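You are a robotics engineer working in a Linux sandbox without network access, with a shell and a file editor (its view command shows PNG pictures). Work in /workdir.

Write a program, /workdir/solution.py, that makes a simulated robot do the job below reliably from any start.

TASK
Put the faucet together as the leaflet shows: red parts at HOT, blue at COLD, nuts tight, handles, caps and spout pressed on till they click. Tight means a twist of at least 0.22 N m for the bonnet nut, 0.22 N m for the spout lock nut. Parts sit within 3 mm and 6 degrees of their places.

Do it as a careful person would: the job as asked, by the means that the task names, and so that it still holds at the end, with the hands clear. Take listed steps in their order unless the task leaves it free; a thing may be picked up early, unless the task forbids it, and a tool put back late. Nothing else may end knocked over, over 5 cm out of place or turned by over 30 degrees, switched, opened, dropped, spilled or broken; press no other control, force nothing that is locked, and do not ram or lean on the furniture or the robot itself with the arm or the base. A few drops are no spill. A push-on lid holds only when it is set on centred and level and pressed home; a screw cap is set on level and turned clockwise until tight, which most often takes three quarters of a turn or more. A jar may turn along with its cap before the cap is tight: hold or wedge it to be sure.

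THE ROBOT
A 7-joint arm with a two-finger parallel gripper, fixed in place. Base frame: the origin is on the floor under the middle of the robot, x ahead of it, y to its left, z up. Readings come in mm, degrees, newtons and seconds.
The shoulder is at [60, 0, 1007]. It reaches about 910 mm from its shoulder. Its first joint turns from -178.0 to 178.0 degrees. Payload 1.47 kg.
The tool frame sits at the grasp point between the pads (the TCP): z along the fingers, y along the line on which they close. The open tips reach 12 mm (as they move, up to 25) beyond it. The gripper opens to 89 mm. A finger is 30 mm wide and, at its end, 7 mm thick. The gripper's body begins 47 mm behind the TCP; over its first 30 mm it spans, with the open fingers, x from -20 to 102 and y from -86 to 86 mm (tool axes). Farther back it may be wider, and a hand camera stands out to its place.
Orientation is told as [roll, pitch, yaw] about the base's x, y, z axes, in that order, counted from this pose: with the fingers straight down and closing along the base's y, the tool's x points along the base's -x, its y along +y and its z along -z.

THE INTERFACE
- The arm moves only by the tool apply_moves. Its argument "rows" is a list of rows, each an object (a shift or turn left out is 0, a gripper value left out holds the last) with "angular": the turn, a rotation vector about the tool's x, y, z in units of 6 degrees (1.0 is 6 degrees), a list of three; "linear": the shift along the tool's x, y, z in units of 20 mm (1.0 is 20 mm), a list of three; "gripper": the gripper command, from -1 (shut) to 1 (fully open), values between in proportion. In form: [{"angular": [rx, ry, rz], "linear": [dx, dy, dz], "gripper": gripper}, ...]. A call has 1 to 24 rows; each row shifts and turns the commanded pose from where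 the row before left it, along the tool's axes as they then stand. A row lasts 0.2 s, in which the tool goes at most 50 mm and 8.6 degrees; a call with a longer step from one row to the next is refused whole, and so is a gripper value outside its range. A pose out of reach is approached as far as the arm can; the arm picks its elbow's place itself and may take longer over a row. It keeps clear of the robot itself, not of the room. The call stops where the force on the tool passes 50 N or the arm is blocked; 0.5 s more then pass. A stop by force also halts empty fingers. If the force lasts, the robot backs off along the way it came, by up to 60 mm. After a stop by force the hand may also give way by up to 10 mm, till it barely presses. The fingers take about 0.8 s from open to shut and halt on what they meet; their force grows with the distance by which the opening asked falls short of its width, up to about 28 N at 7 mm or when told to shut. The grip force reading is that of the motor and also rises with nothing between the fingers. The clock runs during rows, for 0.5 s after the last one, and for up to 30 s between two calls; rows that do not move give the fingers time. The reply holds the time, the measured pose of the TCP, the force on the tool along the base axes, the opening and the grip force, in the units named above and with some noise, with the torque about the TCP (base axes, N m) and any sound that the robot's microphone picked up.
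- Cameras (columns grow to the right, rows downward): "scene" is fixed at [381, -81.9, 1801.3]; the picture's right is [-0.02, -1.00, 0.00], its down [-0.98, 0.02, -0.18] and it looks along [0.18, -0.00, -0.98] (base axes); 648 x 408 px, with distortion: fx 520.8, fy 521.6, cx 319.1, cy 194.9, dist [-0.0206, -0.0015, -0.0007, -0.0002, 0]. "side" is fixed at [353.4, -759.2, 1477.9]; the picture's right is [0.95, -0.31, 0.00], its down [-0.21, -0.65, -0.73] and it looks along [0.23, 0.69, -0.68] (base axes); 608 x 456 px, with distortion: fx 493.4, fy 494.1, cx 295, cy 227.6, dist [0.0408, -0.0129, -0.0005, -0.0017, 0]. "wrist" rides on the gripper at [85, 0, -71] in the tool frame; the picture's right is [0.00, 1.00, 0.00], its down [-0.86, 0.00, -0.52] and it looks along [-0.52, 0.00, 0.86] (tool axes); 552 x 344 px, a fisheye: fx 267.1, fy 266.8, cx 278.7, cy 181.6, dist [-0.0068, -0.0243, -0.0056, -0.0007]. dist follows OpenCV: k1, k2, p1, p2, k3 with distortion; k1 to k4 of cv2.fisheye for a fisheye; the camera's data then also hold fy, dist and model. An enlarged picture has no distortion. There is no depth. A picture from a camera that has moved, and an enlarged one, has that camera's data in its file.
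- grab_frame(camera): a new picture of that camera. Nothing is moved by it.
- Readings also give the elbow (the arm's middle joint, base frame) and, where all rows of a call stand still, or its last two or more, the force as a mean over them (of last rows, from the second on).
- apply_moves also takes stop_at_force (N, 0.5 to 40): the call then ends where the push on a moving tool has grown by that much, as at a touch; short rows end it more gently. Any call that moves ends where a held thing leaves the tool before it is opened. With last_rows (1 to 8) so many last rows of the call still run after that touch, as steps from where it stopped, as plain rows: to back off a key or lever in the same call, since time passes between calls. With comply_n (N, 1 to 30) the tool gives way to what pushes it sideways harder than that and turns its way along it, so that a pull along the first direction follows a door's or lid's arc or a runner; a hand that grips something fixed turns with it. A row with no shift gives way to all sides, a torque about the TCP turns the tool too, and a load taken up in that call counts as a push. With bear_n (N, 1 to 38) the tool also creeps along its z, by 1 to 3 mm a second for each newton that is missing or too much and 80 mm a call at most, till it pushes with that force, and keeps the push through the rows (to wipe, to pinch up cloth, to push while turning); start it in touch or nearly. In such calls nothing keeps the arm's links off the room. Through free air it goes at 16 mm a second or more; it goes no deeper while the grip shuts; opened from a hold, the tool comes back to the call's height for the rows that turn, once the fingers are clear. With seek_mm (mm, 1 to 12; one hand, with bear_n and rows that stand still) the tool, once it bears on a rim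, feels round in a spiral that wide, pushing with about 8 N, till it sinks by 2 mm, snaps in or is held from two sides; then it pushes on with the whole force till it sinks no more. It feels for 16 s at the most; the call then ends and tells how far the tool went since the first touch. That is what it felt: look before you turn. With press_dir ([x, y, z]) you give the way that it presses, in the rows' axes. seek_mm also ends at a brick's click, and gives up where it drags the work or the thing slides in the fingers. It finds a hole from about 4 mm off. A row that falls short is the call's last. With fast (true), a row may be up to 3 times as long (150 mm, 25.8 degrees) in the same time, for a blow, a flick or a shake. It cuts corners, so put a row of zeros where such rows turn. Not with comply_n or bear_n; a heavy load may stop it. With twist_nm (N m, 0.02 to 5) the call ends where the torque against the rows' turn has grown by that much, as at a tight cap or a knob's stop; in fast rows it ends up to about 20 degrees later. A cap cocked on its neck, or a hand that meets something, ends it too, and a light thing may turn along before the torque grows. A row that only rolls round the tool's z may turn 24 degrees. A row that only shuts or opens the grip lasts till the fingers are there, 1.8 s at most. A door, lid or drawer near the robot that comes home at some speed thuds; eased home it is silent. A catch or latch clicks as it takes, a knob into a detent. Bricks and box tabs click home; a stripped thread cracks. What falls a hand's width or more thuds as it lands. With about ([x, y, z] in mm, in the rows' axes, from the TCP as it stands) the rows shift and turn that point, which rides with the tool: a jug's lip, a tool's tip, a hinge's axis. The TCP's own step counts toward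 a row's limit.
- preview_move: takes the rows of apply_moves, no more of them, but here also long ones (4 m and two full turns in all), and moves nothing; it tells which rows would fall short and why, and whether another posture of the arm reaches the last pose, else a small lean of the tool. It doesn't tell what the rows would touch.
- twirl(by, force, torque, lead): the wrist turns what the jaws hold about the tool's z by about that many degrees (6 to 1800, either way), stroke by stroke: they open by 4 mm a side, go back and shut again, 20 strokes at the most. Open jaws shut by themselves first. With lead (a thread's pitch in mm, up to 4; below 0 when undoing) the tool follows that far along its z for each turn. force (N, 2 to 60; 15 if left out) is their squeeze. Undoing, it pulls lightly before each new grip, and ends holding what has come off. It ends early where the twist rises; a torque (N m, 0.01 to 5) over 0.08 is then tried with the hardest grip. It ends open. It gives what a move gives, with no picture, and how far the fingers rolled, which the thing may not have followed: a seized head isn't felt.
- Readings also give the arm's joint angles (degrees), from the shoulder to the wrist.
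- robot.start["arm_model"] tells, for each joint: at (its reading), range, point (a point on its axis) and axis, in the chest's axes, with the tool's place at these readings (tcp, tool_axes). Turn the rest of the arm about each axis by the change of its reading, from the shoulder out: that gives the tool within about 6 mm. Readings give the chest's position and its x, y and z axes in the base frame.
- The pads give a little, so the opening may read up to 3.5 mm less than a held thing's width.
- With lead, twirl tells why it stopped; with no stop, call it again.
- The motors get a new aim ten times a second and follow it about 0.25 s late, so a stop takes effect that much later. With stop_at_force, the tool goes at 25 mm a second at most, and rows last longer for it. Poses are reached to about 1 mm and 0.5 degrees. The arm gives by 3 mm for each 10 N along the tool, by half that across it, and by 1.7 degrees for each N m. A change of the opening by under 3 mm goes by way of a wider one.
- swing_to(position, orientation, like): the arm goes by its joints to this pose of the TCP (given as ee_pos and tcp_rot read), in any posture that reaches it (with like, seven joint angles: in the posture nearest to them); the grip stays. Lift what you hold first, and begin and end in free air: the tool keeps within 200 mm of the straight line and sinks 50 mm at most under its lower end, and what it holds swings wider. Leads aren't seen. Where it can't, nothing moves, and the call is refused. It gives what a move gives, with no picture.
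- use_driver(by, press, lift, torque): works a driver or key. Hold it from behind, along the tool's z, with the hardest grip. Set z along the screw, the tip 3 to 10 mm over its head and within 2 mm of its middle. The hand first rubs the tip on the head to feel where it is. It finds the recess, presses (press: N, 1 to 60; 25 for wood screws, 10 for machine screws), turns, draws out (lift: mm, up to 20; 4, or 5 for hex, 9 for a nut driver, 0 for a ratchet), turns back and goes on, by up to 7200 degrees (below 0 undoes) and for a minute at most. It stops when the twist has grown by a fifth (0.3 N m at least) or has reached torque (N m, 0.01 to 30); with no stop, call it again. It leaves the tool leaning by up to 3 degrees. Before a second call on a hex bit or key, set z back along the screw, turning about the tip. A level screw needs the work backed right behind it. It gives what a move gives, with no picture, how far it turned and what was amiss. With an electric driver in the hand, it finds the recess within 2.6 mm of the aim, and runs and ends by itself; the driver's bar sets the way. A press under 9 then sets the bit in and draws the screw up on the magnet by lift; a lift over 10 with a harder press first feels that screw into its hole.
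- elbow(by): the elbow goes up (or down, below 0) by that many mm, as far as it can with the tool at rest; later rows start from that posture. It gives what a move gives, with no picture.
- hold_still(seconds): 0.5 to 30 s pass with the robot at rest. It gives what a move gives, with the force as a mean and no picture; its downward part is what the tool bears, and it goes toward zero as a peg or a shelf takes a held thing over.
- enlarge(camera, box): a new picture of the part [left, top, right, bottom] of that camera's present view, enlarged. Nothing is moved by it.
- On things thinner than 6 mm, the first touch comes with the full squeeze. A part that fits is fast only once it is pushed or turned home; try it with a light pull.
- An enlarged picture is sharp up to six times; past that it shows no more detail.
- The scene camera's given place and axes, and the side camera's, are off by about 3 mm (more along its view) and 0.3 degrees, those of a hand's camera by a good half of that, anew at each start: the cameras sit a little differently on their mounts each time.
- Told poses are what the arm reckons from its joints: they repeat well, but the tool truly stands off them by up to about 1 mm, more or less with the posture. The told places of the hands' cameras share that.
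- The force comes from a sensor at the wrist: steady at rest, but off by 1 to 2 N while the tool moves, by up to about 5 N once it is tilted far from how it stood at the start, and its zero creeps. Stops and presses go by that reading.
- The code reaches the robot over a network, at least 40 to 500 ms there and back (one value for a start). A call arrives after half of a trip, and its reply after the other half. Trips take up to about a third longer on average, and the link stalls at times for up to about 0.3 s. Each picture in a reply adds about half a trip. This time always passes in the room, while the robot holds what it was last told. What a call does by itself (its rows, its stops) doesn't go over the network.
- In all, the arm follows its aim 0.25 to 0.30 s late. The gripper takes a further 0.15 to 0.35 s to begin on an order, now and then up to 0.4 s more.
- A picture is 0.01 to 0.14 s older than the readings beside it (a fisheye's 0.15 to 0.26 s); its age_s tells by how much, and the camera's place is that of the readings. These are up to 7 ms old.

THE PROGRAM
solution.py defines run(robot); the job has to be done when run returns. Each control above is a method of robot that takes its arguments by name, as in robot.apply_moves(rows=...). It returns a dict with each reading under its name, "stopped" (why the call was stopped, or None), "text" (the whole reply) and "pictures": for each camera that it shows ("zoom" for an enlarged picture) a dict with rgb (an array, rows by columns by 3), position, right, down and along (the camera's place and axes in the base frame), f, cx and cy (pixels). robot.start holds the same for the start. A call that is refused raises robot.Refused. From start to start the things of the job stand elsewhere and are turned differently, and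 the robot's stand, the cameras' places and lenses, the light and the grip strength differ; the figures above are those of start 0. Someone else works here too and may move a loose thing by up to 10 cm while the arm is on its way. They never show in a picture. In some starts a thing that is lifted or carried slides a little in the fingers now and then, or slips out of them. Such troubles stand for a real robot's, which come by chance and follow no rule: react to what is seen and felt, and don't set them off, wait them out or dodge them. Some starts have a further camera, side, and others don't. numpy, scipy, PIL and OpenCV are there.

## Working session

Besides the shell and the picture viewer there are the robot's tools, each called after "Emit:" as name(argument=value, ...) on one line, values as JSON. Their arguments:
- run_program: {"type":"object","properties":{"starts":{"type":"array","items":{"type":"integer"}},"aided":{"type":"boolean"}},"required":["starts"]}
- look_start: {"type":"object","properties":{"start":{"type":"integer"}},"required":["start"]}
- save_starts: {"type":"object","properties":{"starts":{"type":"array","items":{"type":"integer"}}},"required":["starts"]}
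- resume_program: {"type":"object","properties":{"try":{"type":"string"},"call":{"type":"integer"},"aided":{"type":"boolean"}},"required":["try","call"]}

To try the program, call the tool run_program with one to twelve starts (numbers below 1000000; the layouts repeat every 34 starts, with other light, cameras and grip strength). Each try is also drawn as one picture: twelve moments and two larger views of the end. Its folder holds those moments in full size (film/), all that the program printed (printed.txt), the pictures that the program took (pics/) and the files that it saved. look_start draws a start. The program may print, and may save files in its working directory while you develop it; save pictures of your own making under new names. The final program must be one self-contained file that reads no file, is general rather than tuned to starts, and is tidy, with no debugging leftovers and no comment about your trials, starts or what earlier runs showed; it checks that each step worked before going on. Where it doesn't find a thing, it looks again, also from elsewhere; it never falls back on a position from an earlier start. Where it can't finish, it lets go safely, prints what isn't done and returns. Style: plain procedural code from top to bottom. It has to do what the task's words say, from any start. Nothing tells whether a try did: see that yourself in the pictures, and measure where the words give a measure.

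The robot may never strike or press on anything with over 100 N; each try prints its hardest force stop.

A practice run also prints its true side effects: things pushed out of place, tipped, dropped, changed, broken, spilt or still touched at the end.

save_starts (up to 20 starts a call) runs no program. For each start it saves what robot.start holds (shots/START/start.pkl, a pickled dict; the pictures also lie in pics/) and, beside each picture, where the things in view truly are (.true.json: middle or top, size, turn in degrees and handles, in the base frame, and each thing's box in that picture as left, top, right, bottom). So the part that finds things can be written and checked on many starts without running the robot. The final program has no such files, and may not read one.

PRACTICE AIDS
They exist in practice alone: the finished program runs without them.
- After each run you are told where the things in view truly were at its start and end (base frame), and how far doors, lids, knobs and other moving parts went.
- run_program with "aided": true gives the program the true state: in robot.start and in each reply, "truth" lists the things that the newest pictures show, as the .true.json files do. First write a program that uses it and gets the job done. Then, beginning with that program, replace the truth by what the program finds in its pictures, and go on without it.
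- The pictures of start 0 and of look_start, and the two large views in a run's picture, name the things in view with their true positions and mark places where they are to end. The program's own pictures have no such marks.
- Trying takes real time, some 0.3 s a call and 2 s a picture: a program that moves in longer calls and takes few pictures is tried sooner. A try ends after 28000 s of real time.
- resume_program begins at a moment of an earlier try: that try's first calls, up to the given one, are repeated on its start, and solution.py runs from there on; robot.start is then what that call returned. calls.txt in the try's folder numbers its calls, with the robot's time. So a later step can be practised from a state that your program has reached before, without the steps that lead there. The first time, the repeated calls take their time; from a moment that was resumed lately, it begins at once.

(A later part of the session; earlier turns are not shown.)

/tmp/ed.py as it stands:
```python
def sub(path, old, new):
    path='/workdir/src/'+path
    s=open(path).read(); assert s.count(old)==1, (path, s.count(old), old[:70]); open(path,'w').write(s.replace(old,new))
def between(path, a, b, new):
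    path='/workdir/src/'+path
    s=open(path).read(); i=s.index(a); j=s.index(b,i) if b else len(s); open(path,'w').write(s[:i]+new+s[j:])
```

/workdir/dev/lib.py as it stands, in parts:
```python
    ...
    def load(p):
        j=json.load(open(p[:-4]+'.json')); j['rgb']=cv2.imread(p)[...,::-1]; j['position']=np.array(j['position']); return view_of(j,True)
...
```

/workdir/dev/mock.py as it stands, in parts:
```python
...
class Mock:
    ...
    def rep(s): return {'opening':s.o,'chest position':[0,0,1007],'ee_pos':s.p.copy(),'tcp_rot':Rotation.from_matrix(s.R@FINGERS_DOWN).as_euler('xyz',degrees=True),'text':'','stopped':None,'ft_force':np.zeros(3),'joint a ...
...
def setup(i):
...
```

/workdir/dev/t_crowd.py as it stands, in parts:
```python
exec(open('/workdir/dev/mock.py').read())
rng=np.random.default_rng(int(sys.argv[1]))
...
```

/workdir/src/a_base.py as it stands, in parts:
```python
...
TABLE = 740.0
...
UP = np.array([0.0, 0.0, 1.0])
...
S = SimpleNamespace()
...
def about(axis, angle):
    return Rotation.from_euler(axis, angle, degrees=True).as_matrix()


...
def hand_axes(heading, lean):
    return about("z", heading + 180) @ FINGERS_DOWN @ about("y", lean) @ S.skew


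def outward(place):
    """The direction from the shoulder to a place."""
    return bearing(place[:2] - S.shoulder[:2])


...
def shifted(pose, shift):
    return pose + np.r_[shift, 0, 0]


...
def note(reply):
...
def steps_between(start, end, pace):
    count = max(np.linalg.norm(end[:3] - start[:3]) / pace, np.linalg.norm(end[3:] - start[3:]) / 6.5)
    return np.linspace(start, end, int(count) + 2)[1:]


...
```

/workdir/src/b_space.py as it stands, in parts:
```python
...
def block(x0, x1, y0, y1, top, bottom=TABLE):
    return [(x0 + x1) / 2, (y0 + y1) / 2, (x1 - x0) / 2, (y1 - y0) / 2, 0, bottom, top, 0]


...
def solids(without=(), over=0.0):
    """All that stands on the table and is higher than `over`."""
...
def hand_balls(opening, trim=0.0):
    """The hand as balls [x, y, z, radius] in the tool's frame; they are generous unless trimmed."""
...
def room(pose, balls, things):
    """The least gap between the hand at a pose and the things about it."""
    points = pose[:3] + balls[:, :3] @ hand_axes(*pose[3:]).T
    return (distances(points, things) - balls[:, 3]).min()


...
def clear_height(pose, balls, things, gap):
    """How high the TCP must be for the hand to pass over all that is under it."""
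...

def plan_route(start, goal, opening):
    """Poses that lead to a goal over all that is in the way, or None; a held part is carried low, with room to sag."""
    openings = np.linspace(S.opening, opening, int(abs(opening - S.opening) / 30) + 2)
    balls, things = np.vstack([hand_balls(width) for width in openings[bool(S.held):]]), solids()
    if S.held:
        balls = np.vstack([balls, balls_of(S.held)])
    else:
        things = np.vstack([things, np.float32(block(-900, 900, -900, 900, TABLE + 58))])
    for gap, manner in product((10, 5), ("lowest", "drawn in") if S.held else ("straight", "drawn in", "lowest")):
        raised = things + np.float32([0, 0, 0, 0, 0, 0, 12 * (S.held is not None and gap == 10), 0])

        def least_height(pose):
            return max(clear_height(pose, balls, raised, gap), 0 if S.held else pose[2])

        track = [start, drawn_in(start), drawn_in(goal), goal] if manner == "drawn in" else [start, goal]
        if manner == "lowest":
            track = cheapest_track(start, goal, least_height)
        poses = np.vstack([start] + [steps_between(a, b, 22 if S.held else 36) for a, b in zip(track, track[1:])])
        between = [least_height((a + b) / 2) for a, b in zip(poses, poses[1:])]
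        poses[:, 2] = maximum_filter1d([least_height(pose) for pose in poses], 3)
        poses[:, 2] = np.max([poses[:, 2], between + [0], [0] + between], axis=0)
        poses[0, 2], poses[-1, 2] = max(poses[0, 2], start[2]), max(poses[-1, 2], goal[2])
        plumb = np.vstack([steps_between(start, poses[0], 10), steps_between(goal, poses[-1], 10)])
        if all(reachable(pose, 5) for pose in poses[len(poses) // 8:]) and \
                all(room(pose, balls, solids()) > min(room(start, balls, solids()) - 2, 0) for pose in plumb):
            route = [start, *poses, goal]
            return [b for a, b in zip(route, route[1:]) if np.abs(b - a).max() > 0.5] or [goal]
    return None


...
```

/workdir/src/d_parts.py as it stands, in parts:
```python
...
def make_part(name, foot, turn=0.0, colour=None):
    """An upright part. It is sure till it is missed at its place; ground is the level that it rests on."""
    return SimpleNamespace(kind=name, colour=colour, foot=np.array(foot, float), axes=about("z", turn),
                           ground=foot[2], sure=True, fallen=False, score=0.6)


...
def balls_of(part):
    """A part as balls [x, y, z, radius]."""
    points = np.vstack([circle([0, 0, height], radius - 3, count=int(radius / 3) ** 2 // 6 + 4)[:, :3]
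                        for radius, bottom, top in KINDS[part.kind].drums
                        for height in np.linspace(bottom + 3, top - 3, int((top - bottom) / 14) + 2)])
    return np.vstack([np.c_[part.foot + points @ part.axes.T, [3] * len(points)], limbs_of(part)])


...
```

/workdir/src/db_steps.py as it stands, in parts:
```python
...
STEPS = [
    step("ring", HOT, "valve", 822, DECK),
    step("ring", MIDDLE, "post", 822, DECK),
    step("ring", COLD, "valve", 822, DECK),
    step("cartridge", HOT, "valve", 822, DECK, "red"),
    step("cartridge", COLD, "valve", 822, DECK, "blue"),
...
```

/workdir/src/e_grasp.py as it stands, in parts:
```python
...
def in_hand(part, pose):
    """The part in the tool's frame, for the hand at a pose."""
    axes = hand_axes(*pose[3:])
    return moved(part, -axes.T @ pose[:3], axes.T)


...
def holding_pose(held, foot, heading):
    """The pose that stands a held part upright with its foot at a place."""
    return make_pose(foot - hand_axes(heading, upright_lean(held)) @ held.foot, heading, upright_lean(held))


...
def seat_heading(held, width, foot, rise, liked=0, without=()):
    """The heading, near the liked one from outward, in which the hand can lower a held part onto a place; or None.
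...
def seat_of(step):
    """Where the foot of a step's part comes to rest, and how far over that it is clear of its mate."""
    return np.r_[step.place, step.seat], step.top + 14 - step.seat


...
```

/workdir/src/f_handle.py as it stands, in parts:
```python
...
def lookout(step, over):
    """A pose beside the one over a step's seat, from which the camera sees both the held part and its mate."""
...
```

```bash
cd /workdir; cat src/e_grasp.py src/g_run.py src/db_steps.py
```

```text
# ---------------------------------------------------------------- choosing a grasp

def facing(part):
    """The way that a fallen part's top points; that of its own x if it stands, or stands on its head."""
    return bearing(part.axes[:, 2 if part.fallen and part.axes[2, 2] > -0.95 else 0])


def grasp_pose(part, way):
    """The pose in which the fingers hold a part in this way; or None.

    The way tells the hand's heading from the part's own, its lean and how far off the pads'
    middle the part is. For an upright part it tells how high over its foot the finger tips
    end, and for a fallen one the hold and how deep between the fingers that lies.
    """
    spec, heading = KINDS[part.kind], facing(part) + way.turn
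    axes, aside = hand_axes(heading, way.lean), np.median(S.off_centre)
    if part.fallen:
        touch = part.foot + way.height * part.axes[:, 2] + way.offset * np.cross(axes[:, 1], part.axes[:, 2])
        return make_pose(touch - axes @ [way.side, aside, tip_reach(way.width) - way.depth], heading, way.lean)
    if part.kind == "spout":
        touch = part.foot + part.axes @ spout_curve([20 + way.lean])[0]
        return make_pose(touch - axes @ [0, aside, tip_reach(way.width) - 16], heading, way.lean)
    edge = way.side - spec.rise * np.tan(np.radians(way.lean))
    height = way.low + (16 + edge * np.sign(way.lean)) * abs(np.sin(np.radians(way.lean)))
    if height > spec.high or abs(edge) > 11:
        return None
    return make_pose(part.foot + height * UP - axes @ [edge, aside, tip_reach(way.width)], heading, way.lean)


def ways_to_hold(part, for_seat, fine):
    """The ways to hold an upright part; each has its cost."""
    spec = KINDS[part.kind]
    turns, sides = np.arange(0, 360, 7.5 if fine else 15), (0, -5, 5, -9, 9) if fine else (0, -8, 8)
    leans = range(-30, 56, 6) if fine else (0, 12, -12, 22, -22, 32, 42, 52)
    if part.kind == "handle":
        turns, sides, leans = range(45, 405, 90 if for_seat else 45), (0,), range(-24, 25 if for_seat else 49, 6)
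    if part.kind == "spout":
        turns, sides, leans = (0,), (0,), range(24, 56, 6)
    low = 1.5 if part.kind in ("handle", "cap") and not for_seat else spec.low
    for turn, lean, side in product(turns, leans, sides):
        width = 56 if part.kind == "handle" and turn % 90 == 0 else spec.width
        yield SimpleNamespace(turn=turn, lean=lean, side=side, width=width, span=width, low=low,
                              next_lean=None, askew=False, cost=abs(lean) / 4 + abs(side) / 2)


def hand_depth(lean, width):
    """How far under the TCP the hand needs room."""
    balls = hand_balls(width)
    return (1.3 * balls[:, 3] - balls[:, :3] @ hand_axes(0, lean)[2]).max() + 1


def fits_hand(held, width):
    """Whether the fingers close on a held part with nothing else of it touching the hand."""
    balls, model = hand_balls(width + 4), make_part(held.kind, [-300, 0, TABLE])
    points = (balls[:, :3] - held.foot) @ held.axes + model.foot
    return (distances(points, np.float32(solids_of(model))) - balls[:, 3]).min() > 0.3


def next_leans(part, held, way):
    """The leans, each with its cost, in which a fallen part held in this way can be set down no more tilted than it is."""
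    tilt = wrap(upright_lean(held) - way.lean)
    yield way.lean, abs(tilt) + 15 + abs(way.lean) / 3
    rests = [rest for rest, _ in KINDS[part.kind].rests if rest < abs(tilt) - 20 and part.kind in LOOKS]
    for rest, short, whole in product(rests, (0, 9, 18, 30), (tilt, tilt - 360 * np.sign(tilt))):
        lean = way.lean + whole - np.sign(whole) * (rest + short)
        if -40 <= lean <= 62 and short <= 18 + rest / 4:
            drop = max(underside(moved(held, 0, hand_axes(0, lean))) + hand_depth(lean, way.width), 0)
            if drop < 9:
                yield lean, rest + 0.7 * short + 2.5 * drop + max(abs(lean), abs(way.lean)) / 8


def pinches(part, holds, turns, leans, sides, depths):
    """The ways in which the fingers get round a fallen part and stay over the ground, each with the part as it is held."""
    for (width, height, offset), turn, lean in product(holds, turns, leans):
        depth_needed = hand_depth(lean, width)
        for side, depth in product(sides, depths):
            way = SimpleNamespace(turn=turn, lean=lean, side=side, depth=depth, width=width, height=height, offset=offset,
                                  next_lean=lean, askew=False, cost=abs(side) / 3 + 40 / depth)
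            pose = grasp_pose(part, way)
            if pose[2] - depth_needed > part.ground:
                held = moved(in_hand(part, pose), [0, -np.median(S.off_centre), 0], np.eye(3))
                x, y, z, radius = balls_of(held).T
                between = (np.abs(x) < 16 + radius / 2) & (z > -8) & (np.abs(y) < 38)
                way.span = round(max(width, 2 * (np.abs(y) + radius)[between].max(initial=0)))
                if way.span < 72:
                    yield way, held


def ways_to_right(part, for_seat):
    """The ways to hold a fallen part: to stand it on its seat, or else to set it down less tilted or turned to the side."""
    period, on_head, ways = KINDS[part.kind].period, part.axes[2, 2] < -0.95, []
    turns = (0, 180) if not on_head else (45,) if period else (0,)
    sides, depths = (0, -6, 6, -11, 11), (4, 7, 11, 16, 21)
    if part.kind == "spout":
        turns, sides, depths = (180,), (-10, -12), (5,)
    for way, held in pinches(part, KINDS[part.kind].holds, turns, range(-39, 63, 5), sides, depths):
        if fits_hand(held, way.width) and (-40 <= upright_lean(held) <= 62 or not for_seat):
            if for_seat:
                way.next_lean, cost = None, abs(way.lean) / 8 + abs(upright_lean(held)) / 6
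            else:
                way.next_lean, cost = min(next_leans(part, held, way), key=lambda option: option[1])
            ways += [SimpleNamespace(**{**vars(way), "turn": way.turn + spin, "cost": way.cost + cost})
                     for spin in (range(0, 360, period or 20) if on_head else (0,))]
    return ways


def ways_to_shift(part):
    """The ways to hold a fallen part askew, which only do to move it to where there is more room."""
    holds = KINDS[part.kind].holds + SPARE_HOLDS.get(part.kind, [])
    for way, held in pinches(part, holds, range(0, 360, 15), range(-30, 61, 10), (0, -8, 8, -13, 13), (3, 7, 14)):
        if fits_hand(held, way.span):
            way.askew = True
            way.cost += abs(way.lean) / 8 + (way.span - way.width) / 2 + abs(wrap(way.turn, 180)) / 10
            yield way


def in_hand(part, pose):
    """The part in the tool's frame, for the hand at a pose."""
    axes = hand_axes(*pose[3:])
    return moved(part, -axes.T @ pose[:3], axes.T)


def upright_lean(held):
    """The lean in which the hand has a held part upright."""
    x, _, z = S.skew @ held.axes[:, 2]
    return np.degrees(np.arctan2(x, -z))


def holding_pose(held, foot, heading):
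    """The pose that stands a held part upright with its foot at a place."""
    return make_pose(foot - hand_axes(heading, upright_lean(held)) @ held.foot, heading, upright_lean(held))


def is_roomy(pose):
    """Whether a pose low over the table keeps the wrist well away from the robot."""
    return np.hypot(*(pose[:3] - 247 * hand_axes(*pose[3:])[:, 2] - S.shoulder)[:2]) > 290


def turning_cost(pose):
    """How much speaks against a pose's heading: how far it is from outward, and from the present one."""
    return abs(pose[3] - outward(pose)) / 100 + abs(pose[3] - S.pose[3]) / 300


def lane_is_free(pose, lane, balls, things, gap):
    """Whether the hand keeps a gap on its way from a pose along a lane, whose end must be well clear."""
    return reachable(pose) and reachable(shifted(pose, lane)) and all(
        room(shifted(pose, share * lane), balls, things) > gap + 8 * (share == 1) for share in (0, 1, 0.15, 0.3, 0.5, 0.75))


def grasps(part, for_seat):
    """The ways to take a part that have room, the better ones first; each has its lane and its opening."""
    things = solids([part], over=part.ground + 1)
    rise = 60 if part.fallen else {"spout": 48, "rod": 68}.get(part.kind, max(68 - KINDS[part.kind].low, 40))
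    roomy, tight, tightest = (14, 5, 0), (8, 1.5, 0), (6, 0.8, 4)
    if not part.fallen:
        rounds = [(ways_to_hold(part, for_seat, margins is tightest), margins) for margins in (roomy, tight, tightest)]
    else:
        ways = ways_to_right(part, for_seat)
        rounds = [(ways, tight), (ways, tightest)] + ([] if for_seat else [(ways_to_shift(part), tightest)])
    for ways, (slack, gap, trim) in rounds:
        options = [(way, grasp_pose(part, way)) for way in ways]
        options = [(way, pose) for way, pose in options
                   if pose is not None and reachable(pose) and (is_roomy(pose) or not part.fallen)]
        options.sort(key=lambda option: option[0].cost + turning_cost(option[1]))
        hands = {span: hand_balls(span + slack, trim) for span in {way.span for way, _ in options}}
        for way, pose in options:
            balls, along = hands[way.span], hand_axes(*pose[3:])[:, 2]
            if room(pose, balls, things) < gap:
                continue
            lanes = [(rise * UP, balls)]
            if way.lean and part.kind in LOOKS:
                lanes.append((along * rise / along[2], np.vstack([balls, balls_of(in_hand(part, pose))])))
            for lane, bulk in lanes:
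                if lane_is_free(pose, lane, bulk, things, gap):
                    yield SimpleNamespace(**vars(way), pose=pose, lane=lane, opening=way.span + slack)
                    break


def seat_heading(held, width, foot, rise, liked=0, without=()):
    """The heading, near the liked one from outward, in which the hand can lower a held part onto a place; or None.

    A spout that is held from the side goes on turned, which keeps the hand off the handles.
    """
    period, things = KINDS[held.kind].period, solids(without, over=foot[2] + 1)
    headings = outward(foot) + liked + np.arange(0, 360, 15)
    if period:
        headings = np.arange(0, 360, period) - bearing(hand_axes(0, upright_lean(held)) @ held.axes[:, 0])
    if held.kind == "spout" and held.fallen:
        headings = headings + 34 * np.sign(wrap(headings))
    poses = sorted((holding_pose(held, foot, heading) for heading in headings),
                   key=lambda pose: abs(pose[3] - outward(pose) - liked))
    for gap, trim in ((2.5, 0), (0.5, 4)):
        balls = hand_balls(width + 8 - trim, trim)
        for pose in poses:
            if lane_is_free(pose, rise * UP, balls, things, gap):
                return pose[3]
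    return None


def seat_of(step):
    """Where the foot of a step's part comes to rest, and how far over that it is clear of its mate."""
    return np.r_[step.place, step.seat], step.top + 14 - step.seat


def choose_grasp(part, step=None):
    """A grasp that the hand can get to, and that will also do for a step's seat if one is given; or None."""
    if step and part.fallen and part.kind in LOOKS:
        return None
    will_seat, blocked = {}, 0
    for grasp in grasps(part, for_seat=step is not None):
        if step:
            key = grasp.lean, grasp.side, part.fallen and grasp.turn
            if key not in will_seat:
                held = in_hand(part, grasp.pose)
                will_seat[key] = seat_heading(held, grasp.width, *seat_of(step), without=[part]) is not None
            if not will_seat[key]:
                continue
        if plan_route(S.pose, shifted(grasp.pose, grasp.lane), grasp.opening):
            return grasp
        blocked += 1
        if blocked > 8:
            break
    return None
# ---------------------------------------------------------------- the job

def persist(title, action, recover, tries):
    """Does an action, recovering and trying again where it goes wrong; True if it worked."""
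    for tried in range(tries):
        try:
            if tried:
                recover()
            action()
            return True
        except (Trouble, S.robot.Refused, ValueError, cv2.error) as trouble:
            print(f"{title}: {trouble}")
    return False


def leave():
    """Lets go of what the hand holds, on something that bears it, and takes the hand clear."""
    if S.held or S.way_out:
        persist("backing off", back_off, None, 1)
    if S.held and S.held.kind in S.homes:
        x, y, z = S.homes[S.held.kind]
        way_back = step(S.held.kind, (x, y), None, 771 if S.held.kind == "spout" else 791, z)
        if persist("putting it back", lambda: put_on(way_back), back_off, 1):
            let_go(45)
    if S.held and not persist("setting it down", set_down, back_off, 1):
        follow([shifted(S.pose, (TABLE - underside(held_part())) * UP)], 5, stop_at_force=4)
        let_go(66)
    right_posture()
    travel(home(), WIDE_OPEN)


def run(robot):
    begin(robot)
    if persist("finding the deck", measure_deck, lambda: None, 3) and persist("finding the parts", survey, back_off, 2):
        for step in STEPS:
            S.clicked = False
            if not persist(step.title, lambda: install(step), lambda: (back_off(), take_stock(step)), 6):
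                break
        persist("taking the hand clear", leave, back_off, 3)
    left = [step.title for step in STEPS[len(S.fitted):]]
    print("Not done: " + "; ".join(left) if left else "The faucet is put together.")
# ---------------------------------------------------------------- the leaflet

def step(name, place, mate, entry, seat, colour=None, tight=None, clicks=False):
    """A part's way onto its mate; heights are those of its foot.

    entry: where it first meets its mate. seat: where it comes to rest. tight: where a nut
    ends when it is screwed home.
    """
    return SimpleNamespace(kind=name, colour=colour, place=place, mate=mate, entry=entry, seat=seat, tight=tight,
                           top=DECK + MATES[mate][0][0][1] if mate else entry, end=tight or seat, clicks=clicks,
                           title=" ".join(filter(None, (colour, name, PLACE_NAMES.get(place)))))


PLACE_NAMES = {HOT: "at HOT", COLD: "at COLD", MIDDLE: "on the middle post", ROD_HOLE: "in its hole"}
STEPS = [
    step("ring", HOT, "valve", 822, DECK),
    step("ring", MIDDLE, "post", 822, DECK),
    step("ring", COLD, "valve", 822, DECK),
    step("cartridge", HOT, "valve", 822, DECK, "red"),
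    step("cartridge", COLD, "valve", 822, DECK, "blue"),
    step("bonnet nut", HOT, "stem", 842, 816.8, tight=812),
    step("bonnet nut", COLD, "stem", 842, 816.8, tight=812),
    step("lock nut", MIDDLE, "post", 822, 815, tight=806),
    step("bell", HOT, "stem", 835, 806),
    step("bell", COLD, "stem", 835, 806),
    step("collar", MIDDLE, "post", 840, 806),
    step("handle", HOT, "stem", 860, 846, clicks=True),
    step("handle", COLD, "stem", 860, 846, clicks=True),
    step("cap", HOT, "hub", 872, 867, "red", clicks=True),
    step("cap", COLD, "hub", 872, 867, "blue", clicks=True),
    step("rod", ROD_HOLE, "hole", DECK, 752),
    step("spout", MIDDLE, "post", 858, 828, clicks=True),
]
```

```bash
cd /workdir; grep -n -i "handle\|trouble\|no free" runs/070_start146/log.txt | head -40; cat dev/show.py; cat dev/brief.sh; cat dev/hooks.py
```

```text
6:    30  survey [('rod', [60, 249, 744], 0.6), ('spout', [56, -250, 748], 0.6), ('collar', [-121, -38, 740], 0.98), ('lock nut', [-133, 28, 740], 0.98), ('bell', [-184, -213, 740], 0.97), ('ring', [-200, 178, 740], 0.96), ('cap', [-90, -121, 740], 0.96), ('cap', [-130, 82, 740], 0.96), ('ring', [-101, -273, 740], 0.95), ('bell', [-199, 299, 740], 0.94), ('bonnet nut', [-215, 96, 740], 0.93), ('bonnet nut', [-211, -100, 740], 0.93), ('ring', [-206, -20, 740], 0.91), ('handle', [-99, -187, 740], 0.82), ('cartridge', [57, 301, 740], 0.81), ('handle', [-116, 171, 740], 0.75), ('cartridge', [-220, 240, 740], 0.66)] missing []
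30:   107  !! install Trouble the arm was stopped on its way | pose [ -94.5 -102.4  830.   -17.     0. ] open 0.0
34:   140   finds [('ring', [-142, -123, 744], 0, 0.96), ('ring', [-142, -123, 744], 0, 0.95), ('handle', [-39, -223, 753], 0, 0.65)] missing [('handle', None), ('ring', None)] real 113
36:   175   identify 16  handle mid [ -38.6 -222.9  753. ] tilt 0 facing 73 under 740.0 score 0.65 ->  handle mid [ -39.6 -223.6  753. ] tilt 0 facing 73 under 740.0 score 0.58 17s
38:   175  survey [('rod', [60, 249, 744], 0.6), ('spout', [56, -250, 748], 0.6), ('collar', [-121, -38, 740], 0.98), ('lock nut', [-133, 28, 740], 0.98), ('bell', [-184, -213, 740], 0.97), ('cap', [-90, -121, 740], 0.96), ('cap', [-130, 82, 740], 0.96), ('bell', [-199, 299, 740], 0.94), ('bonnet nut', [-215, 96, 740], 0.93), ('bonnet nut', [-211, -100, 740], 0.93), ('cartridge', [57, 301, 740], 0.81), ('handle', [-116, 171, 740], 0.75), ('cartridge', [-220, 240, 740], 0.66), ('ring', [-142, -123, 740], 0.87), ('handle', [-40, -224, 740], 0.58)] missing []
147:   870  == STEP handle at HOT real 635 calls 259
148:   870   pick handle [-115.6  171.3  740. ] pose [-115.5  171.2  768.8   48.1    0. ] side 0 slack 14
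149:   874     fit 65 look_closely handle at [-115.9  171.1  740. ] d [-0.3 -0.2  0. ] rot [ 0.   0.  -0.1] share 0.82 n 112
151:   886     fit 66 fitted handle at [-23.9  76.9 873.6] d [0.6 0.2 0.2] rot [-0.1  0.   0. ] share 0.77 n 112
152:   886     fit 67 fitted handle at [-25.9  74.9 871.7] d [0.9 0.3 0.1] rot [-0.2  2.3  0. ] share 0.81 n 112
153:   886     fit 68 fitted handle at [-25.5  75.2 872. ] d [ 0.2  0.3 -0.2] rot [-0.1 -1.  -0. ] share 0.82 n 112
154:   886     fit 69 fitted handle at [-23.   77.9 874.2] d [-1.2  0.2 -0.4] rot [-0.1 -2.4 -0. ] share 0.76 n 112
155:   886     fit 70 fitted handle at [-26.4  74.3 871.5] d [1.3 0.4 0.5] rot [-0.2  5.1 -0. ] share 0.79 n 112
160:   896     fit 72 seen_on_mate handle at [ -0.1 101.5 846.4] d [-0.1 -0.1  0.4] rot [ 0.   0.  -3.2] share 0.88 n 112
161:   896  == STEP handle at COLD real 656 calls 275
162:   896   pick handle [ -39.6 -223.6  740. ] pose [ -41.  -221.4  771.6  -61.7   12. ] side 0 slack 6
163:   903     fit 73 look_closely handle at [ -40.  -223.1  740. ] d [-0.3 -0.4  0. ] rot [0.  0.  0.1] share 0.88 n 112
165:   916  !! install Trouble no free way for the hand | pose [ -41.6 -220.4  834.5  -61.7   12.2] open 45.6
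166:   918  !! set_down Trouble no free spot on the table | pose [ -41.5 -220.5  834.3  -61.7   12.3] open 45.6
167:   949  !! set_down Trouble no free spot on the table | pose [ -41.5 -220.5  834.2  -61.7   12.2] open 45.6
168:   981  !! set_down Trouble no free spot on the table | pose [ -41.5 -220.5  834.2  -61.7   12.3] open 45.2
169:  1012  !! set_down Trouble no free spot on the table | pose [ -41.5 -220.5  834.2  -61.7   12.3] open 45.2
170:  1044  !! set_down Trouble no free spot on the table | pose [ -41.6 -221.   834.6  -61.6   12.1] open 43.5
171:  1075  !! set_down Trouble no free spot on the table | pose [ -41.6 -221.1  834.6  -61.6   12.1] open 43.5
172:  1075  !! set_down Trouble no free spot on the table | pose [ -41.6 -221.1  834.6  -61.6   12.1] open 43.5
import sys,glob,re
d=sorted(glob.glob(f'/workdir/runs/{sys.argv[1]}'))[0]; a=float(sys.argv[2]) if len(sys.argv)>2 else 0; b=float(sys.argv[3]) if len(sys.argv)>3 else 1e9
pat=sys.argv[4] if len(sys.argv)>4 else '.'
for l in open(d+'/log.txt'):
    try: t=float(l.split()[0])
    except Exception: pass
    if a<=t<=b and re.search(pat,l): print(re.sub(r' +',' ',l.rstrip()).replace('[ ','[')[:230].replace('; the commanded pose is now the measured one',''))
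#!/bin/bash
cut -c1-${2:-200} runs/$1*/log.txt | grep -v "settle\|measure_mate" | awk '/fitted (spout|rod|handle|cap)/{if(p)next;p=1;print;next}{p=0;print}'
import time as _time, pickle as _pickle, traceback as _tb
np.set_printoptions(suppress=True, linewidth=220, precision=1)
_L = SimpleNamespace(f=None, t0=_time.time(), n=0, fits=[], depth=0, calls=0)
def _log(*a):
    if _L.f is None: _L.f = open('log.txt', 'w')
    print(f"{S.reply['clock']:6.0f}" if hasattr(S,'reply') else '', ' '*_L.depth, *a, file=_L.f, flush=True)
def _wrap(name, before=None, after=None):
    if name not in globals(): return
    f = globals()[name]
    def g(*a, **k):
        memo = before(*a, **k) if before else None
        try: r = f(*a, **k)
        except Exception as e:
            if not getattr(e, 'logged', 0): _log('!!', name, type(e).__name__, e, '| pose', S.pose, 'open', S.opening); e.logged = 1
            raise
        if after: after(r, memo, *a, **k)
        return r
    globals()[name] = g
def _extra(r):
    keys = ['clock','ee_pos','tcp_rot','ft_force','mean force','ft_torque','opening','finger_force','joint angles','chest','elbow','joints allow','stops so far']
    return [l[:150] for l in r['text'].split('\n') if not any(l.startswith(k) for k in keys)]
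def _note(r, m, reply):
    _L.calls += 1
    if reply is getattr(_L, 'last', None): return
    _L.last = reply
    e = [x for x in _extra(reply) if 'changed by as much as was asked' not in x]
    if e: _log('   ~', e, 'F', S.frame.T @ reply['ft_force'], 'open', S.opening, 'pose', S.pose)
_wrap('note', after=_note)
def _refine(r, m, part, pairs, *a, **k):
    import inspect
    who = inspect.stack()[2].function
    if who in ('spot', 'spot_fallen', 'identify', 'judged', 'still_there'): return
    seen, share = r
    ax = k.get('axes', a[2] if len(a) > 2 else np.eye(3))
    rot = Rotation.from_matrix(seen.axes @ part.axes.T).as_rotvec(degrees=True) @ ax
    view, outline = pairs[0]
    _L.n += 1
    _log('   fit', _L.n, who, part.kind, 'at', seen.foot, 'd', (seen.foot - part.foot) @ ax, 'rot', rot, 'share %.2f' % share, 'n', len(outline))
    _save(view, placed(placed(outline, -part.foot @ part.axes, part.axes.T), seen.foot, seen.axes))
    _L.fits.append(dict(n=_L.n, who=who, part=part, seen=seen, share=share, view=_pack(view), tcp=S.tcp, axes=S.axes, opening=S.opening))
def _pack(v): return SimpleNamespace(**{**vars(v), 'rgb': cv2.imencode('.png', np.clip(v.rgb + .5, 0, 255).astype(np.uint8))[1]})
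def _save(view, own):
    im = np.clip(view.rgb, 0, 255).astype(np.uint8).copy()
    for u in project(view, own[:, :3]):
        if np.abs(u).max() < 4000: cv2.circle(im, (int(round(u[0]*8)), int(round(u[1]*8))), 10, (0, 255, 0), -1, cv2.LINE_AA, 3)
    cv2.imwrite(f'fit{_L.n:03d}.jpg', im[..., ::-1])
def _tilt(p): return round(float(np.degrees(np.arccos(np.clip(p.axes[2, 2], -1, 1)))))
def _desc(p): return p and f"{p.colour or ''} {p.kind} mid {middle_of(p)} tilt {_tilt(p)} facing {facing(p):.0f} under {underside(p):.1f} score {p.score:.2f}"
_L.zooms = []
_wrap('zoom', after=lambda r, m, *a: _L.zooms.append(r) or _L.zooms.__delitem__(slice(0, -3)))
def _ident(r, t, find, wanted):
    _L.n += 1
    _log(' identify', _L.n, _desc(find), '->', _desc(r), '%.0fs' % (_time.time() - t))
    _save(_L.zooms[1], full_outline(r or find, _L.zooms[1].eye))
    _L.fits.append(dict(n=_L.n, who='identify', part=find, seen=r, wanted=wanted, view=_pack(_L.zooms[1]), views=[_pack(v) for v in _L.zooms], screens=solids([find], over=find.ground + 5)))
_wrap('identify', before=lambda *a: _time.time(), after=_ident)
_wrap('take_in', before=lambda finds, t, p: t or _log(' finds', [(f.kind, middle_of(f).round().astype(int).tolist(), _tilt(f), round(float(f.score), 2)) for f in sorted(finds, key=lambda f: -f.score) if (f.kind, f.colour) in missing()][:9], 'missing', missing(), 'real', round(_time.time() - _L.t0)))
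_wrap("set_down", after=lambda r, m, **k: _log(' set down', _desc(r), 'pose', S.pose, 'j', S.reply['joint angles']))
_wrap('refine', after=_refine)
_wrap('install', before=lambda step, *a: _log('== STEP', step.title, 'real', round(_time.time() - _L.t0), 'calls', _L.calls))
_wrap('survey', after=lambda r, m, *a, **k: _log('survey', [(p.kind, p.foot.round().astype(int).tolist(), round(float(getattr(p, 'score', 0)), 2)) for p in S.loose], 'missing', missing()))
_wrap('take', before=lambda p, g: _log(' pick', p.kind, p.foot, 'pose', g.pose, 'side', g.side, 'slack', round(g.opening - g.width), *([_desc(p), 'depth', g.depth, 'hold', (g.width, g.height, g.offset), 'next', g.next_lean] if p.fallen else [])),
      after=lambda r, m, p, g: _log(' picked open', S.opening, 'grip', S.reply['finger_force'], 'held', S.held.foot, 'j', S.reply['joint angles']))
_wrap('ease', after=lambda r, m, h, f: _log('  ease left %.1f' % (h - held_part().foot[2]), 'push', S.force - S.no_load))
_wrap('settle', after=lambda r, m, pose: _log('  settle miss', S.pose - pose, 'pose', pose))
_wrap('lower', after=lambda r, m, h, f, *a: _log('  lower', f, 'gap %.1f' % r, 'F', S.frame.T @ S.reply['ft_force'], 'xy', held_part().foot[:2], 'click' if S.clicked else ''))
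_wrap('measure_deck', after=lambda r, m: _log('deck', S.origin, round(bearing(S.frame[:, 0]), 1), 'shoulder', S.shoulder, 'mount', S.mount.round(2).tolist()))
_wrap('swing', before=lambda p: _log('swing from', S.reply['joint angles']), after=lambda r, m, p: _log('swung', r, S.reply['joint angles']))
_run = run
def run(robot):
    try: _run(robot)
    except Exception as e:
        _log('CRASH', _tb.format_exc()[-900:]); print('CRASH', repr(e))
    _log('END real', round(_time.time() - _L.t0), 'calls', _L.calls, 'fitted', len(S.fitted))
    _pickle.dump(dict(fits=_L.fits, origin=S.origin, frame=S.frame), open('fits.pkl', 'wb'))
```

```bash
cd /workdir; python3 dev/show.py 070_start146 0 180 | cut -c1-260 | tail -32; python3 dev/show.py 070_start146 896 920; grep -n "" runs/070_start146/calls.txt | awk '$0 ~ / 9[01][0-9]\./' | head -20; head -3 runs/070_start146/calls.txt
```

```text
 38 fit 3 look_closely ring at [-200.7 178.7 740. ] d [0.2 0.5 0. ] rot [0. 0. 0.] share 0.93 n 76
 44 picked open 54.1 grip 28.3 held [0.3 0. 23.6] j [19.1, 7.2, 24.9, 149.8, -7.3, 23.8, 5.5]
 50 fit 4 fitted ring at [-34.4 106. 835.4] d [-1. -0.1 -0.2] rot [-0.1 -0.5 -0. ] share 0.93 n 76
 50 fit 5 measure_mate valve at [-0.1 101.9 798. ] d [-0.1 0.3 0. ] rot [0. 0. 0.] share 0.64 n 56
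 55 settle miss [-0.4 -0.2 0.5 0.2 0.2] pose [0.5 101.6 846.9 -7.7 0.3]
 58 lower 4 gap -0.5 F [-0.1 -0. 0.2] xy [0.4 102.1]
 61 fit 6 seen_on_mate ring at [0.3 102. 797.4] d [0.3 0.4 -0.6] rot [0. 0. 0.] share 0.64 n 76
 61 == STEP ring on the middle post real 55 calls 29
 61 pick ring [-205.5 -19.9 740. ] pose [-205.5 -19.9 763.1 -30. 0. ] side 0 slack 14
 64 fit 7 look_closely ring at [-205.7 -19.4 740. ] d [-0.2 0.4 0. ] rot [0. 0. 0.] share 0.92 n 76
 70 picked open 54.1 grip 26.9 held [0.2 -0.1 23.2] j [6.4, 12.8, 9.6, 140.7, -4.8, 26.7, 5.3]
 76 fit 8 fitted ring at [-31.6 10.9 871.1] d [-0.1 -0.1 0.2] rot [-0. 0.3 0. ] share 0.96 n 76
 76 fit 9 measure_mate post at [0.1 0.6 798. ] d [0.1 0.6 0. ] rot [0. 0. 0.] share 0.75 n 52
 83 settle miss [0. 0.6 -0.5 0.1 -0.1] pose [0.1 0.5 846.9 -18.9 -0.3]
 86 lower 4 gap -0.2 F [-0.1 -0.2 0.7] xy [0.1 0.8]
 89 fit 10 seen_on_mate ring at [-0.2 0.5 798.1] d [-0.2 0.5 0.1] rot [0. 0. 0.] share 0.78 n 58
 89 == STEP ring at COLD real 76 calls 44
 89 pick ring [-101.5 -273.1 740. ] pose [-101.6 -273.2 763.1 -30. 0. ] side 0 slack 14
 93 fit 11 look_closely ring at [-102.1 -273. 740. ] d [0.4 0.1 0. ] rot [0. 0. 0.] share 0.88 n 76
 100 picked open 52.4 grip 27.8 held [0.6 -0.1 23.8] j [-3.1, 49.2, 5.6, 78.7, -5.0, 52.6, -10.8]
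 107 ~ ['stopped in row 21: the held thing left the tool'] F [-0.2 1.3 0.9] open 0.0 pose [-94.5 -102.4 830. -17. 0. ]
 107 !! install Trouble the arm was stopped on its way | pose [-94.5 -102.4 830. -17. 0. ] open 0.0
 117 fit 12 seen_on_mate ring at [0.1 -101.7 817.7] d [0.1 -0.1 -0.3] rot [0. 0. 0.] share 0.25 n 76
 124 fit 13 seen_on_mate ring at [-0.2 -101.5 811.3] d [-0.2 0.1 -0.7] rot [0. 0. 0.] share 0.24 n 76
 127 fit 14 seen_on_mate ring at [-0.1 -101.7 817.9] d [-0.1 -0.1 -0.1] rot [0. 0. 0.] share 0.28 n 76
 140 finds [('ring', [-142, -123, 744], 0, 0.96), ('ring', [-142, -123, 744], 0, 0.95), ('handle', [-39, -223, 753], 0, 0.65)] missing [('handle', None), ('ring', None)] real 113
 154 identify 15 ring mid [-142.3 -123.4 744. ] tilt 0 facing 0 under 740.0 score 0.96 -> ring mid [-142.3 -123.4 744. ] tilt 0 facing -10 under 740.0 score 0.87 18s
 175 identify 16 handle mid [-38.6 -222.9 753. ] tilt 0 facing 73 under 740.0 score 0.65 -> handle mid [-39.6 -223.6 753. ] tilt 0 facing 73 under 740.0 score 0.58 17s
 175 finds [] missing [] real 148
 175 survey [('rod', [60, 249, 744], 0.6), ('spout', [56, -250, 748], 0.6), ('collar', [-121, -38, 740], 0.98), ('lock nut', [-133, 28, 740], 0.98), ('bell', [-184, -213, 740], 0.97), ('cap', [-90, -121, 740], 0.96), ('cap', [-130
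 175 == STEP ring at COLD real 148 calls 70
 175 pick ring [-142.3 -123.4 740. ] pose [-142.4 -123.5 763.1 -39.9 0. ] side 0 slack 14
 896 fit 72 seen_on_mate handle at [-0.1 101.5 846.4] d [-0.1 -0.1 0.4] rot [0. 0. -3.2] share 0.88 n 112
 896 == STEP handle at COLD real 656 calls 275
 896 pick handle [-39.6 -223.6 740. ] pose [-41. -221.4 771.6 -61.7 12. ] side 0 slack 6
 903 fit 73 look_closely handle at [-40. -223.1 740. ] d [-0.3 -0.4 0. ] rot [0. 0. 0.1] share 0.88 n 112
 913 picked open 45.6 grip 27.6 held [-3.6 -0.1 31.7] j [13.5, 44.0, -5.3, 90.0, -3.3, 35.6, 29.3]
 916 !! install Trouble no free way for the hand | pose [-41.6 -220.4 834.5 -61.7 12.2] open 45.6
 918 !! set_down Trouble no free spot on the table | pose [-41.5 -220.5 834.3 -61.7 12.3] open 45.6
346:346 901.3 s apply_moves
347:347 901.4 s preview_move
348:348 903.4 s apply_moves
349:349 903.4 s enlarge
350:350 905.5 s apply_moves
351:351 908.7 s apply_moves
352:352 909.7 s apply_moves
353:353 910.9 s apply_moves
354:354 912.6 s apply_moves
355:355 915.8 s apply_moves
356:356 917.6 s hold_still
1 1.1 s hold_still
2 1.1 s grab_frame
3 1.2 s grab_frame
```

```bash
cd /workdir; cat dev/mkresume.py; cat /tmp/body76.py; cat dev/mock.py; cat dev/lib.py
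```

```text
"""python3 dev/mkresume.py RUN body.py -> dev/resumed.py"""
import sys,pickle,re,numpy as np
d=pickle.load(open(f'/workdir/runs/{sys.argv[1]}/fits.pkl','rb'))
log=open(f'/workdir/runs/{sys.argv[1]}/log.txt').read()
mount=re.search(r'mount (\[.*\])',log).group(1)
s=f'''
def _restore(robot):
    begin(robot)
    S.origin, S.frame, S.mount = np.array({d['origin'].tolist()}), np.array({d['frame'].tolist()}), np.array({mount})
    note(S.reply)
def _stands(rod=(60,250), spout=(55,-250)):
    x, y = rod
    S.stands = [block(x - 130, x + 19, y - 22.5, y + 22.5, 763), block(x - 17, x + 18, y - 17, y + 17, 791), column(spout, 24, 748), column(spout, 9, 771)]
    S.rack_holes = np.array([[x-50, y, 744], [x-105, y, 744.]])
def _fitted(n):
    S.fitted = [make_part(s.kind, np.r_[s.place, s.tight or s.seat], colour=s.colour) for s in STEPS[:n]]
def _F(): return S.frame.T @ S.reply['ft_force'], (S.frame.T @ S.reply['ft_torque']).round(2).tolist()
'''+open(sys.argv[2]).read()
open('/workdir/dev/resumed.py','w').write(s)
def run(robot):
    _restore(robot); _stands([62,250],[54.5,-250.1]); _fitted(16); S.off_centre=[0.0]
    S.homes={'rod':np.array([62,250,744.]),'spout':np.array([54.5,-250.1,748])}
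    S.held=in_hand(make_part('spout',[55,-250.7,748],-0.9),np.array([34.2,-250.4,868.9,-0.9,30])); S.held.foot[1]=0; S.width=21; S.no_load=S.force+[0,0,2.8]
    for step in STEPS[16:]:
        S.clicked=False
        if not persist(step.title, lambda: install(step), lambda: (back_off(), take_stock(step)), 6): break
    persist("taking the hand clear", leave, back_off, 3)
    print('fitted',len(S.fitted))
    _pickle.dump(dict(fits=_L.fits, origin=S.origin, frame=S.frame), open('fits.pkl', 'wb'))
import sys,pickle,time,glob; sys.path.insert(0,'/workdir/dev')
import geo
for f in sorted(glob.glob('/workdir/src/*.py')): exec(open(f).read())
np.set_printoptions(suppress=True,linewidth=200,precision=1)
NAMES={'base ring':'ring','red cartridge':'cartridge','blue cartridge':'cartridge','tall trim bell':'bell','low spout collar':'collar','bonnet nut':'bonnet nut','cross handle':'handle','red index cap':'cap','blue index cap':'cap','spout lock nut':'lock nut','lift rod':'rod'}
class Mock:
    def __init__(s,i):
        s.start=pickle.load(open(f'/workdir/shots/{i}/start.pkl','rb')); s.p=np.array(s.start['ee_pos']); s.R=about('xyz',s.start['tcp_rot'])@FINGERS_DOWN; s.o=88.8; s.rows=0
    def rep(s): return {'opening':s.o,'chest position':[0,0,1007],'ee_pos':s.p.copy(),'tcp_rot':Rotation.from_matrix(s.R@FINGERS_DOWN).as_euler('xyz',degrees=True),'text':'','stopped':None,'ft_force':np.zeros(3),'joint angles':[0,0,0,100,0,70,0]}
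    def preview_move(s,rows): return {'text':''}
    def hold_still(s,**k): return s.rep()
    def grab_frame(s,camera): return s.start
    def swing_to(s,position,orientation,like): s.p=np.array(position); s.R=about('xyz',orientation)@FINGERS_DOWN; return s.rep()
    def apply_moves(s,rows,**k):
        for r in rows:
            s.rows+=1; l=np.array(r.get('linear',[0,0,0]))*20; a=np.array(r.get('angular',[0,0,0]))*6
            assert np.linalg.norm(l)<=50 and np.linalg.norm(a)<=8.6
            s.p=s.p+s.R@l; s.R=s.R@Rotation.from_rotvec(a,degrees=True).as_matrix()
            if 'gripper' in r: s.o=(r['gripper']+1)*44.4
        return s.rep()
def setup(i):
    m=Mock(i); begin(m); o,yaw,R=geo.deckframe(i); move_frame(o,np.degrees(yaw))
    swing(make_pose(np.array([-150, 0, 1080.0]), outward(np.zeros(3)), 10))
    L=[]
    for t in geo.alltruth(i):
        if t['name'] in NAMES:
            c=S.frame.T@(np.array(t['centre'])-S.origin)
            L.append(make_part(NAMES[t['name']],[c[0],c[1],744 if t['name']=='lift rod' else 740],t['yaw']-bearing(S.frame[:,0]),t['name'].split()[0] if t['name'].split()[0] in('red','blue') else None))
    L.append(make_part('spout',[55,-250,748])); S.loose=L; x,y=60,250
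    S.stands=[block(x - 130, x + 19, y - 22.5, y + 22.5, 763), block(x - 17, x + 18, y - 17, y + 17, 791),column((55,-250),24,748),column((55,-250),9,771)]
    return m
import sys,glob,pickle
sys.path.insert(0,'/workdir/dev')
exec(''.join(open(f).read()+'\n' for f in sorted(glob.glob('/workdir/src/*.py'))))
np.set_printoptions(suppress=True, linewidth=200, precision=2)
def unpack(v): return SimpleNamespace(**{**vars(v),'rgb':cv2.imdecode(v.rgb,1).astype(np.float32)})
def load_fits(run):
    d=pickle.load(open(sorted(glob.glob(f'/workdir/runs/{run}'))[0]+'/fits.pkl','rb'))
    for f in d['fits']: f['view']=unpack(f['view'])
    return {f['n']:f for f in d['fits']}
def draw(view,outlines,crop=None,scale=1,label=''):
    im=np.clip(view.rgb,0,255).astype(np.uint8); o=np.zeros(2)
    if crop is not None:
        crop=[int(max(c,0)) for c in crop]; im=im[crop[1]:crop[3],crop[0]:crop[2]]; o=np.array(crop[:2])
    im=cv2.resize(im,None,fx=scale,fy=scale,interpolation=cv2.INTER_CUBIC if scale>1 else cv2.INTER_AREA)
    for ol,c in zip(outlines,[(0,255,0),(255,0,255),(0,255,255),(255,255,0)]*20):
        for u in (project(view,ol[:,:3])-o+.5)*scale-.5:
            if np.abs(u).max()<4000: cv2.circle(im,(int(round(u[0]*8)),int(round(u[1]*8))),9,c,-1,cv2.LINE_AA,3)
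    cv2.putText(im,label,(2,12),0,0.42,(0,255,0),1,cv2.LINE_AA)
    return im
def sheet(ims,cols,path='/workdir/pics/m.png'):
    h=max(i.shape[0] for i in ims); w=max(i.shape[1] for i in ims); R=(len(ims)+cols-1)//cols
    out=np.zeros((R*h,cols*w,3),np.uint8)
    for k,i in enumerate(ims): out[k//cols*h:k//cols*h+i.shape[0],k%cols*w:k%cols*w+i.shape[1]]=i
    cv2.imwrite(path,out[...,::-1])
import json,re,os
def run_views(run,first=3,count=5):
    d=sorted(glob.glob(f'/workdir/runs/{run}'))[0]; f=pickle.load(open(d+'/fits.pkl','rb'))
    S.origin,S.frame,S.mount,S.balance,S.axes=f['origin'],f['frame'],np.zeros(6),np.ones(3),np.eye(3)
    S.loose,S.fitted,S.stands,S.rack_holes=[],[],[],np.zeros((0,3))
    def load(p):
        j=json.load(open(p[:-4]+'.json')); j['rgb']=cv2.imread(p)[...,::-1]; j['position']=np.array(j['position']); return view_of(j,True)
    ps=sorted(glob.glob(d+'/pics/*zoom.png')); v=load(ps[0])
    white=np.median(sample(v.rgb,project(v,deck_top())),axis=0); S.balance=white.mean()/white
    return [load(p) for p in ps[first:first+count]]
S.skew=np.eye(3)
```

```bash
cd /workdir; grep -a "^ *[0-9]* *deck" runs/070_start146/log.txt; cat > /tmp/t146.py <<'E'
exec(open('/workdir/dev/mock.py').read())
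import pickle
m=setup(0)
d=pickle.load(open('/workdir/runs/070_start146/fits.pkl','rb'))
S.origin,S.frame=d['origin'],d['frame']
def put(pose,o):
    m.p=S.origin+S.frame@pose[:3]; m.R=S.frame@hand_axes(*pose[3:]); m.o=o; note(m.rep())
S.fitted=[make_part(s.kind, np.r_[s.place, s.tight or s.seat], colour=s.colour) for s in STEPS[:12]]
S.loose=[make_part('rod',[60,249,744]),make_part('spout',[56,-250,748]),make_part('cap',[-90,-121,740],colour='red'),make_part('cap',[-130,82,740],colour='blue')]
h=make_part('handle',[-40,-223.1,740],73)
S.held=in_hand(h,np.array([-41.4,-220.9,771.6,-61.7,12])); S.width=45.6; S.next_lean=None
put(np.array([-41.6,-220.4,834.5,-61.7,12.2]),45.6)
balls=np.vstack([hand_balls(45.6),balls_of(S.held)])
print(S.shoulder,[round(float(room(shifted(S.pose,[0,0,z]),balls,solids())),1) for z in range(-60,200,10)])
print(clear_height(S.pose,balls,solids(),10),clear_height(S.pose,balls,solids(),5))
step=STEPS[12]; seat,rise=seat_of(step)
hd=seat_heading(S.held,S.width,seat,rise,S.pose[3]-outward(S.pose)); print(hd)
goal=lookout(step,holding_pose(S.held,seat+rise*UP,hd)); print(goal)
print(plan_route(S.pose,goal,45.6))
E
python3 /tmp/t146.py
```

```text
    17  deck [588.9 277.5   0. ] 44.9 shoulder [-570.5  176.2 1007.1] mount [0.49, -2.12, -3.82, -0.15, -0.07, 0.11]
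[-570.6  176.5 1007. ] [-0.7, 0.3, 2.7, 5.4, 9.2, 10.3, 2.8, -1.4, 0.5, 2.9, 4.6, 6.0, 10.2, 16.5, 23.8, 30.7, 38.4, 46.2, 54.7, 182.1, 187.1, 192.1, 197.1, 202.1, 207.1, 212.1]
894.08234 881.0747
-44.70000000000002
[-26.5 -75.6 905.6 -44.7  12. ]
None
```

```bash
cd /workdir; cat > /tmp/e1.py <<'E'
exec(open('/tmp/ed.py').read())
sub('b_space.py','''def plan_route(start, goal, opening):''','''def out_from_under(start, balls):
    """The nearest pose on the level of a given one that the hand gets to untouched and has free air over it."""
    things = solids()
    least = min(room(start, balls, things) - 2, 0)
    for reach, turn in [(0, 0), *product((15, 30, 50, 75), range(0, 360, 30))]:
        aside = shifted(start, about("z", turn) @ [reach, 0, 0])
        top = shifted(aside, max(clear_height(aside, balls, things, 10) - aside[2], 0) * UP)
        poses = np.vstack([steps_between(start, aside, 6), steps_between(aside, top, 8)])
        if all(room(pose, balls, things) > least + 4 * (reach > 0 and pose[2] > start[2]) for pose in poses):
            return aside
    return start


def plan_route(origin, goal, opening):''')
sub('b_space.py','''    if S.held:
        balls = np.vstack([balls, balls_of(S.held)])
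    else:
        things = np.vstack([things, np.float32(block(-900, 900, -900, 900, TABLE + 58))])
''','''    if S.held:
        balls = np.vstack([balls, balls_of(S.held)])
    else:
        things = np.vstack([things, np.float32(block(-900, 900, -900, 900, TABLE + 58))])
    start = out_from_under(origin, balls)
''')
sub('b_space.py','route = [start, *poses, goal]','route = [origin, start, *poses, goal]')
E
python3 /tmp/e1.py; python3 /tmp/t146.py | head -20
```

```text
[-570.6  176.5 1007. ] [-0.7, 0.3, 2.7, 5.4, 9.2, 10.3, 2.8, -1.4, 0.5, 2.9, 4.6, 6.0, 10.2, 16.5, 23.8, 30.7, 38.4, 46.2, 54.7, 182.1, 187.1, 192.1, 197.1, 202.1, 207.1, 212.1]
894.08234 881.0747
-44.70000000000002
[-26.5 -75.6 905.6 -44.7  12. ]
[array([ -41.6, -205.4,  834.5,  -61.7,   12.2]), array([ -41.6, -205.4,  874. ,  -61.7,   12.2]), array([ -58.3, -209.4,  874. ,  -60. ,   12.2]), array([ -65.9, -210.4,  815.9,  -59.3,   12.2]), array([ -73.6, -211.4,  811.8,  -58.6,   12.2]), array([ -87.6, -211.4,  807.4,  -57.7,   12.2]), array([-101.6, -206.7,  796.7,  -56.9,   12.1]), array([-115.6, -197.4,  784. ,  -56.1,   12.1]), array([-129.6, -183.4,  781.6,  -55.3,   12.1]), array([-138.9, -169.4,  781.6,  -54.7,   12.1]), array([-143.6, -155.4,  781.6,  -54.1,   12.1]), array([-143.6, -141.4,  789.2,  -53.7,   12.1]), array([-143.6, -127.4,  793.2,  -53.2,   12.1]), array([-138.9, -113.4,  793.2,  -52.7,   12.1]), array([-129.6,  -99.4,  792.7,  -52. ,   12.1]), array([-115.6,  -85.4,  788.4,  -51.3,   12.1]), array([-108.6,  -80.7,  786.6,  -50.9,   12.1]), array([-101.6,  -76.1,  787.9,  -50.5,   12.1]), array([-94.6, -73.7, 832.5, -50.2,  12.1]), array([-87.6, -71.4, 839.3, -49.8,  12.1]), array([-80.6, -71.4, 841.5, -49.4,  12.1]), array([-73.6, -71.4, 848.6, -49. ,  12.1]), array([-59.6, -71.4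, 871.1, -48. ,  12. ]), array([-51.8, -72.1, 879.2, -47.3,  12. ]), array([-43.9, -72.8, 885.9, -46.5,  12. ]), array([-35.2, -74.2, 893.5, -45.6,  12. ]), array([-26.5, -75.6, 905.6, -44.7,  12. ])]
```

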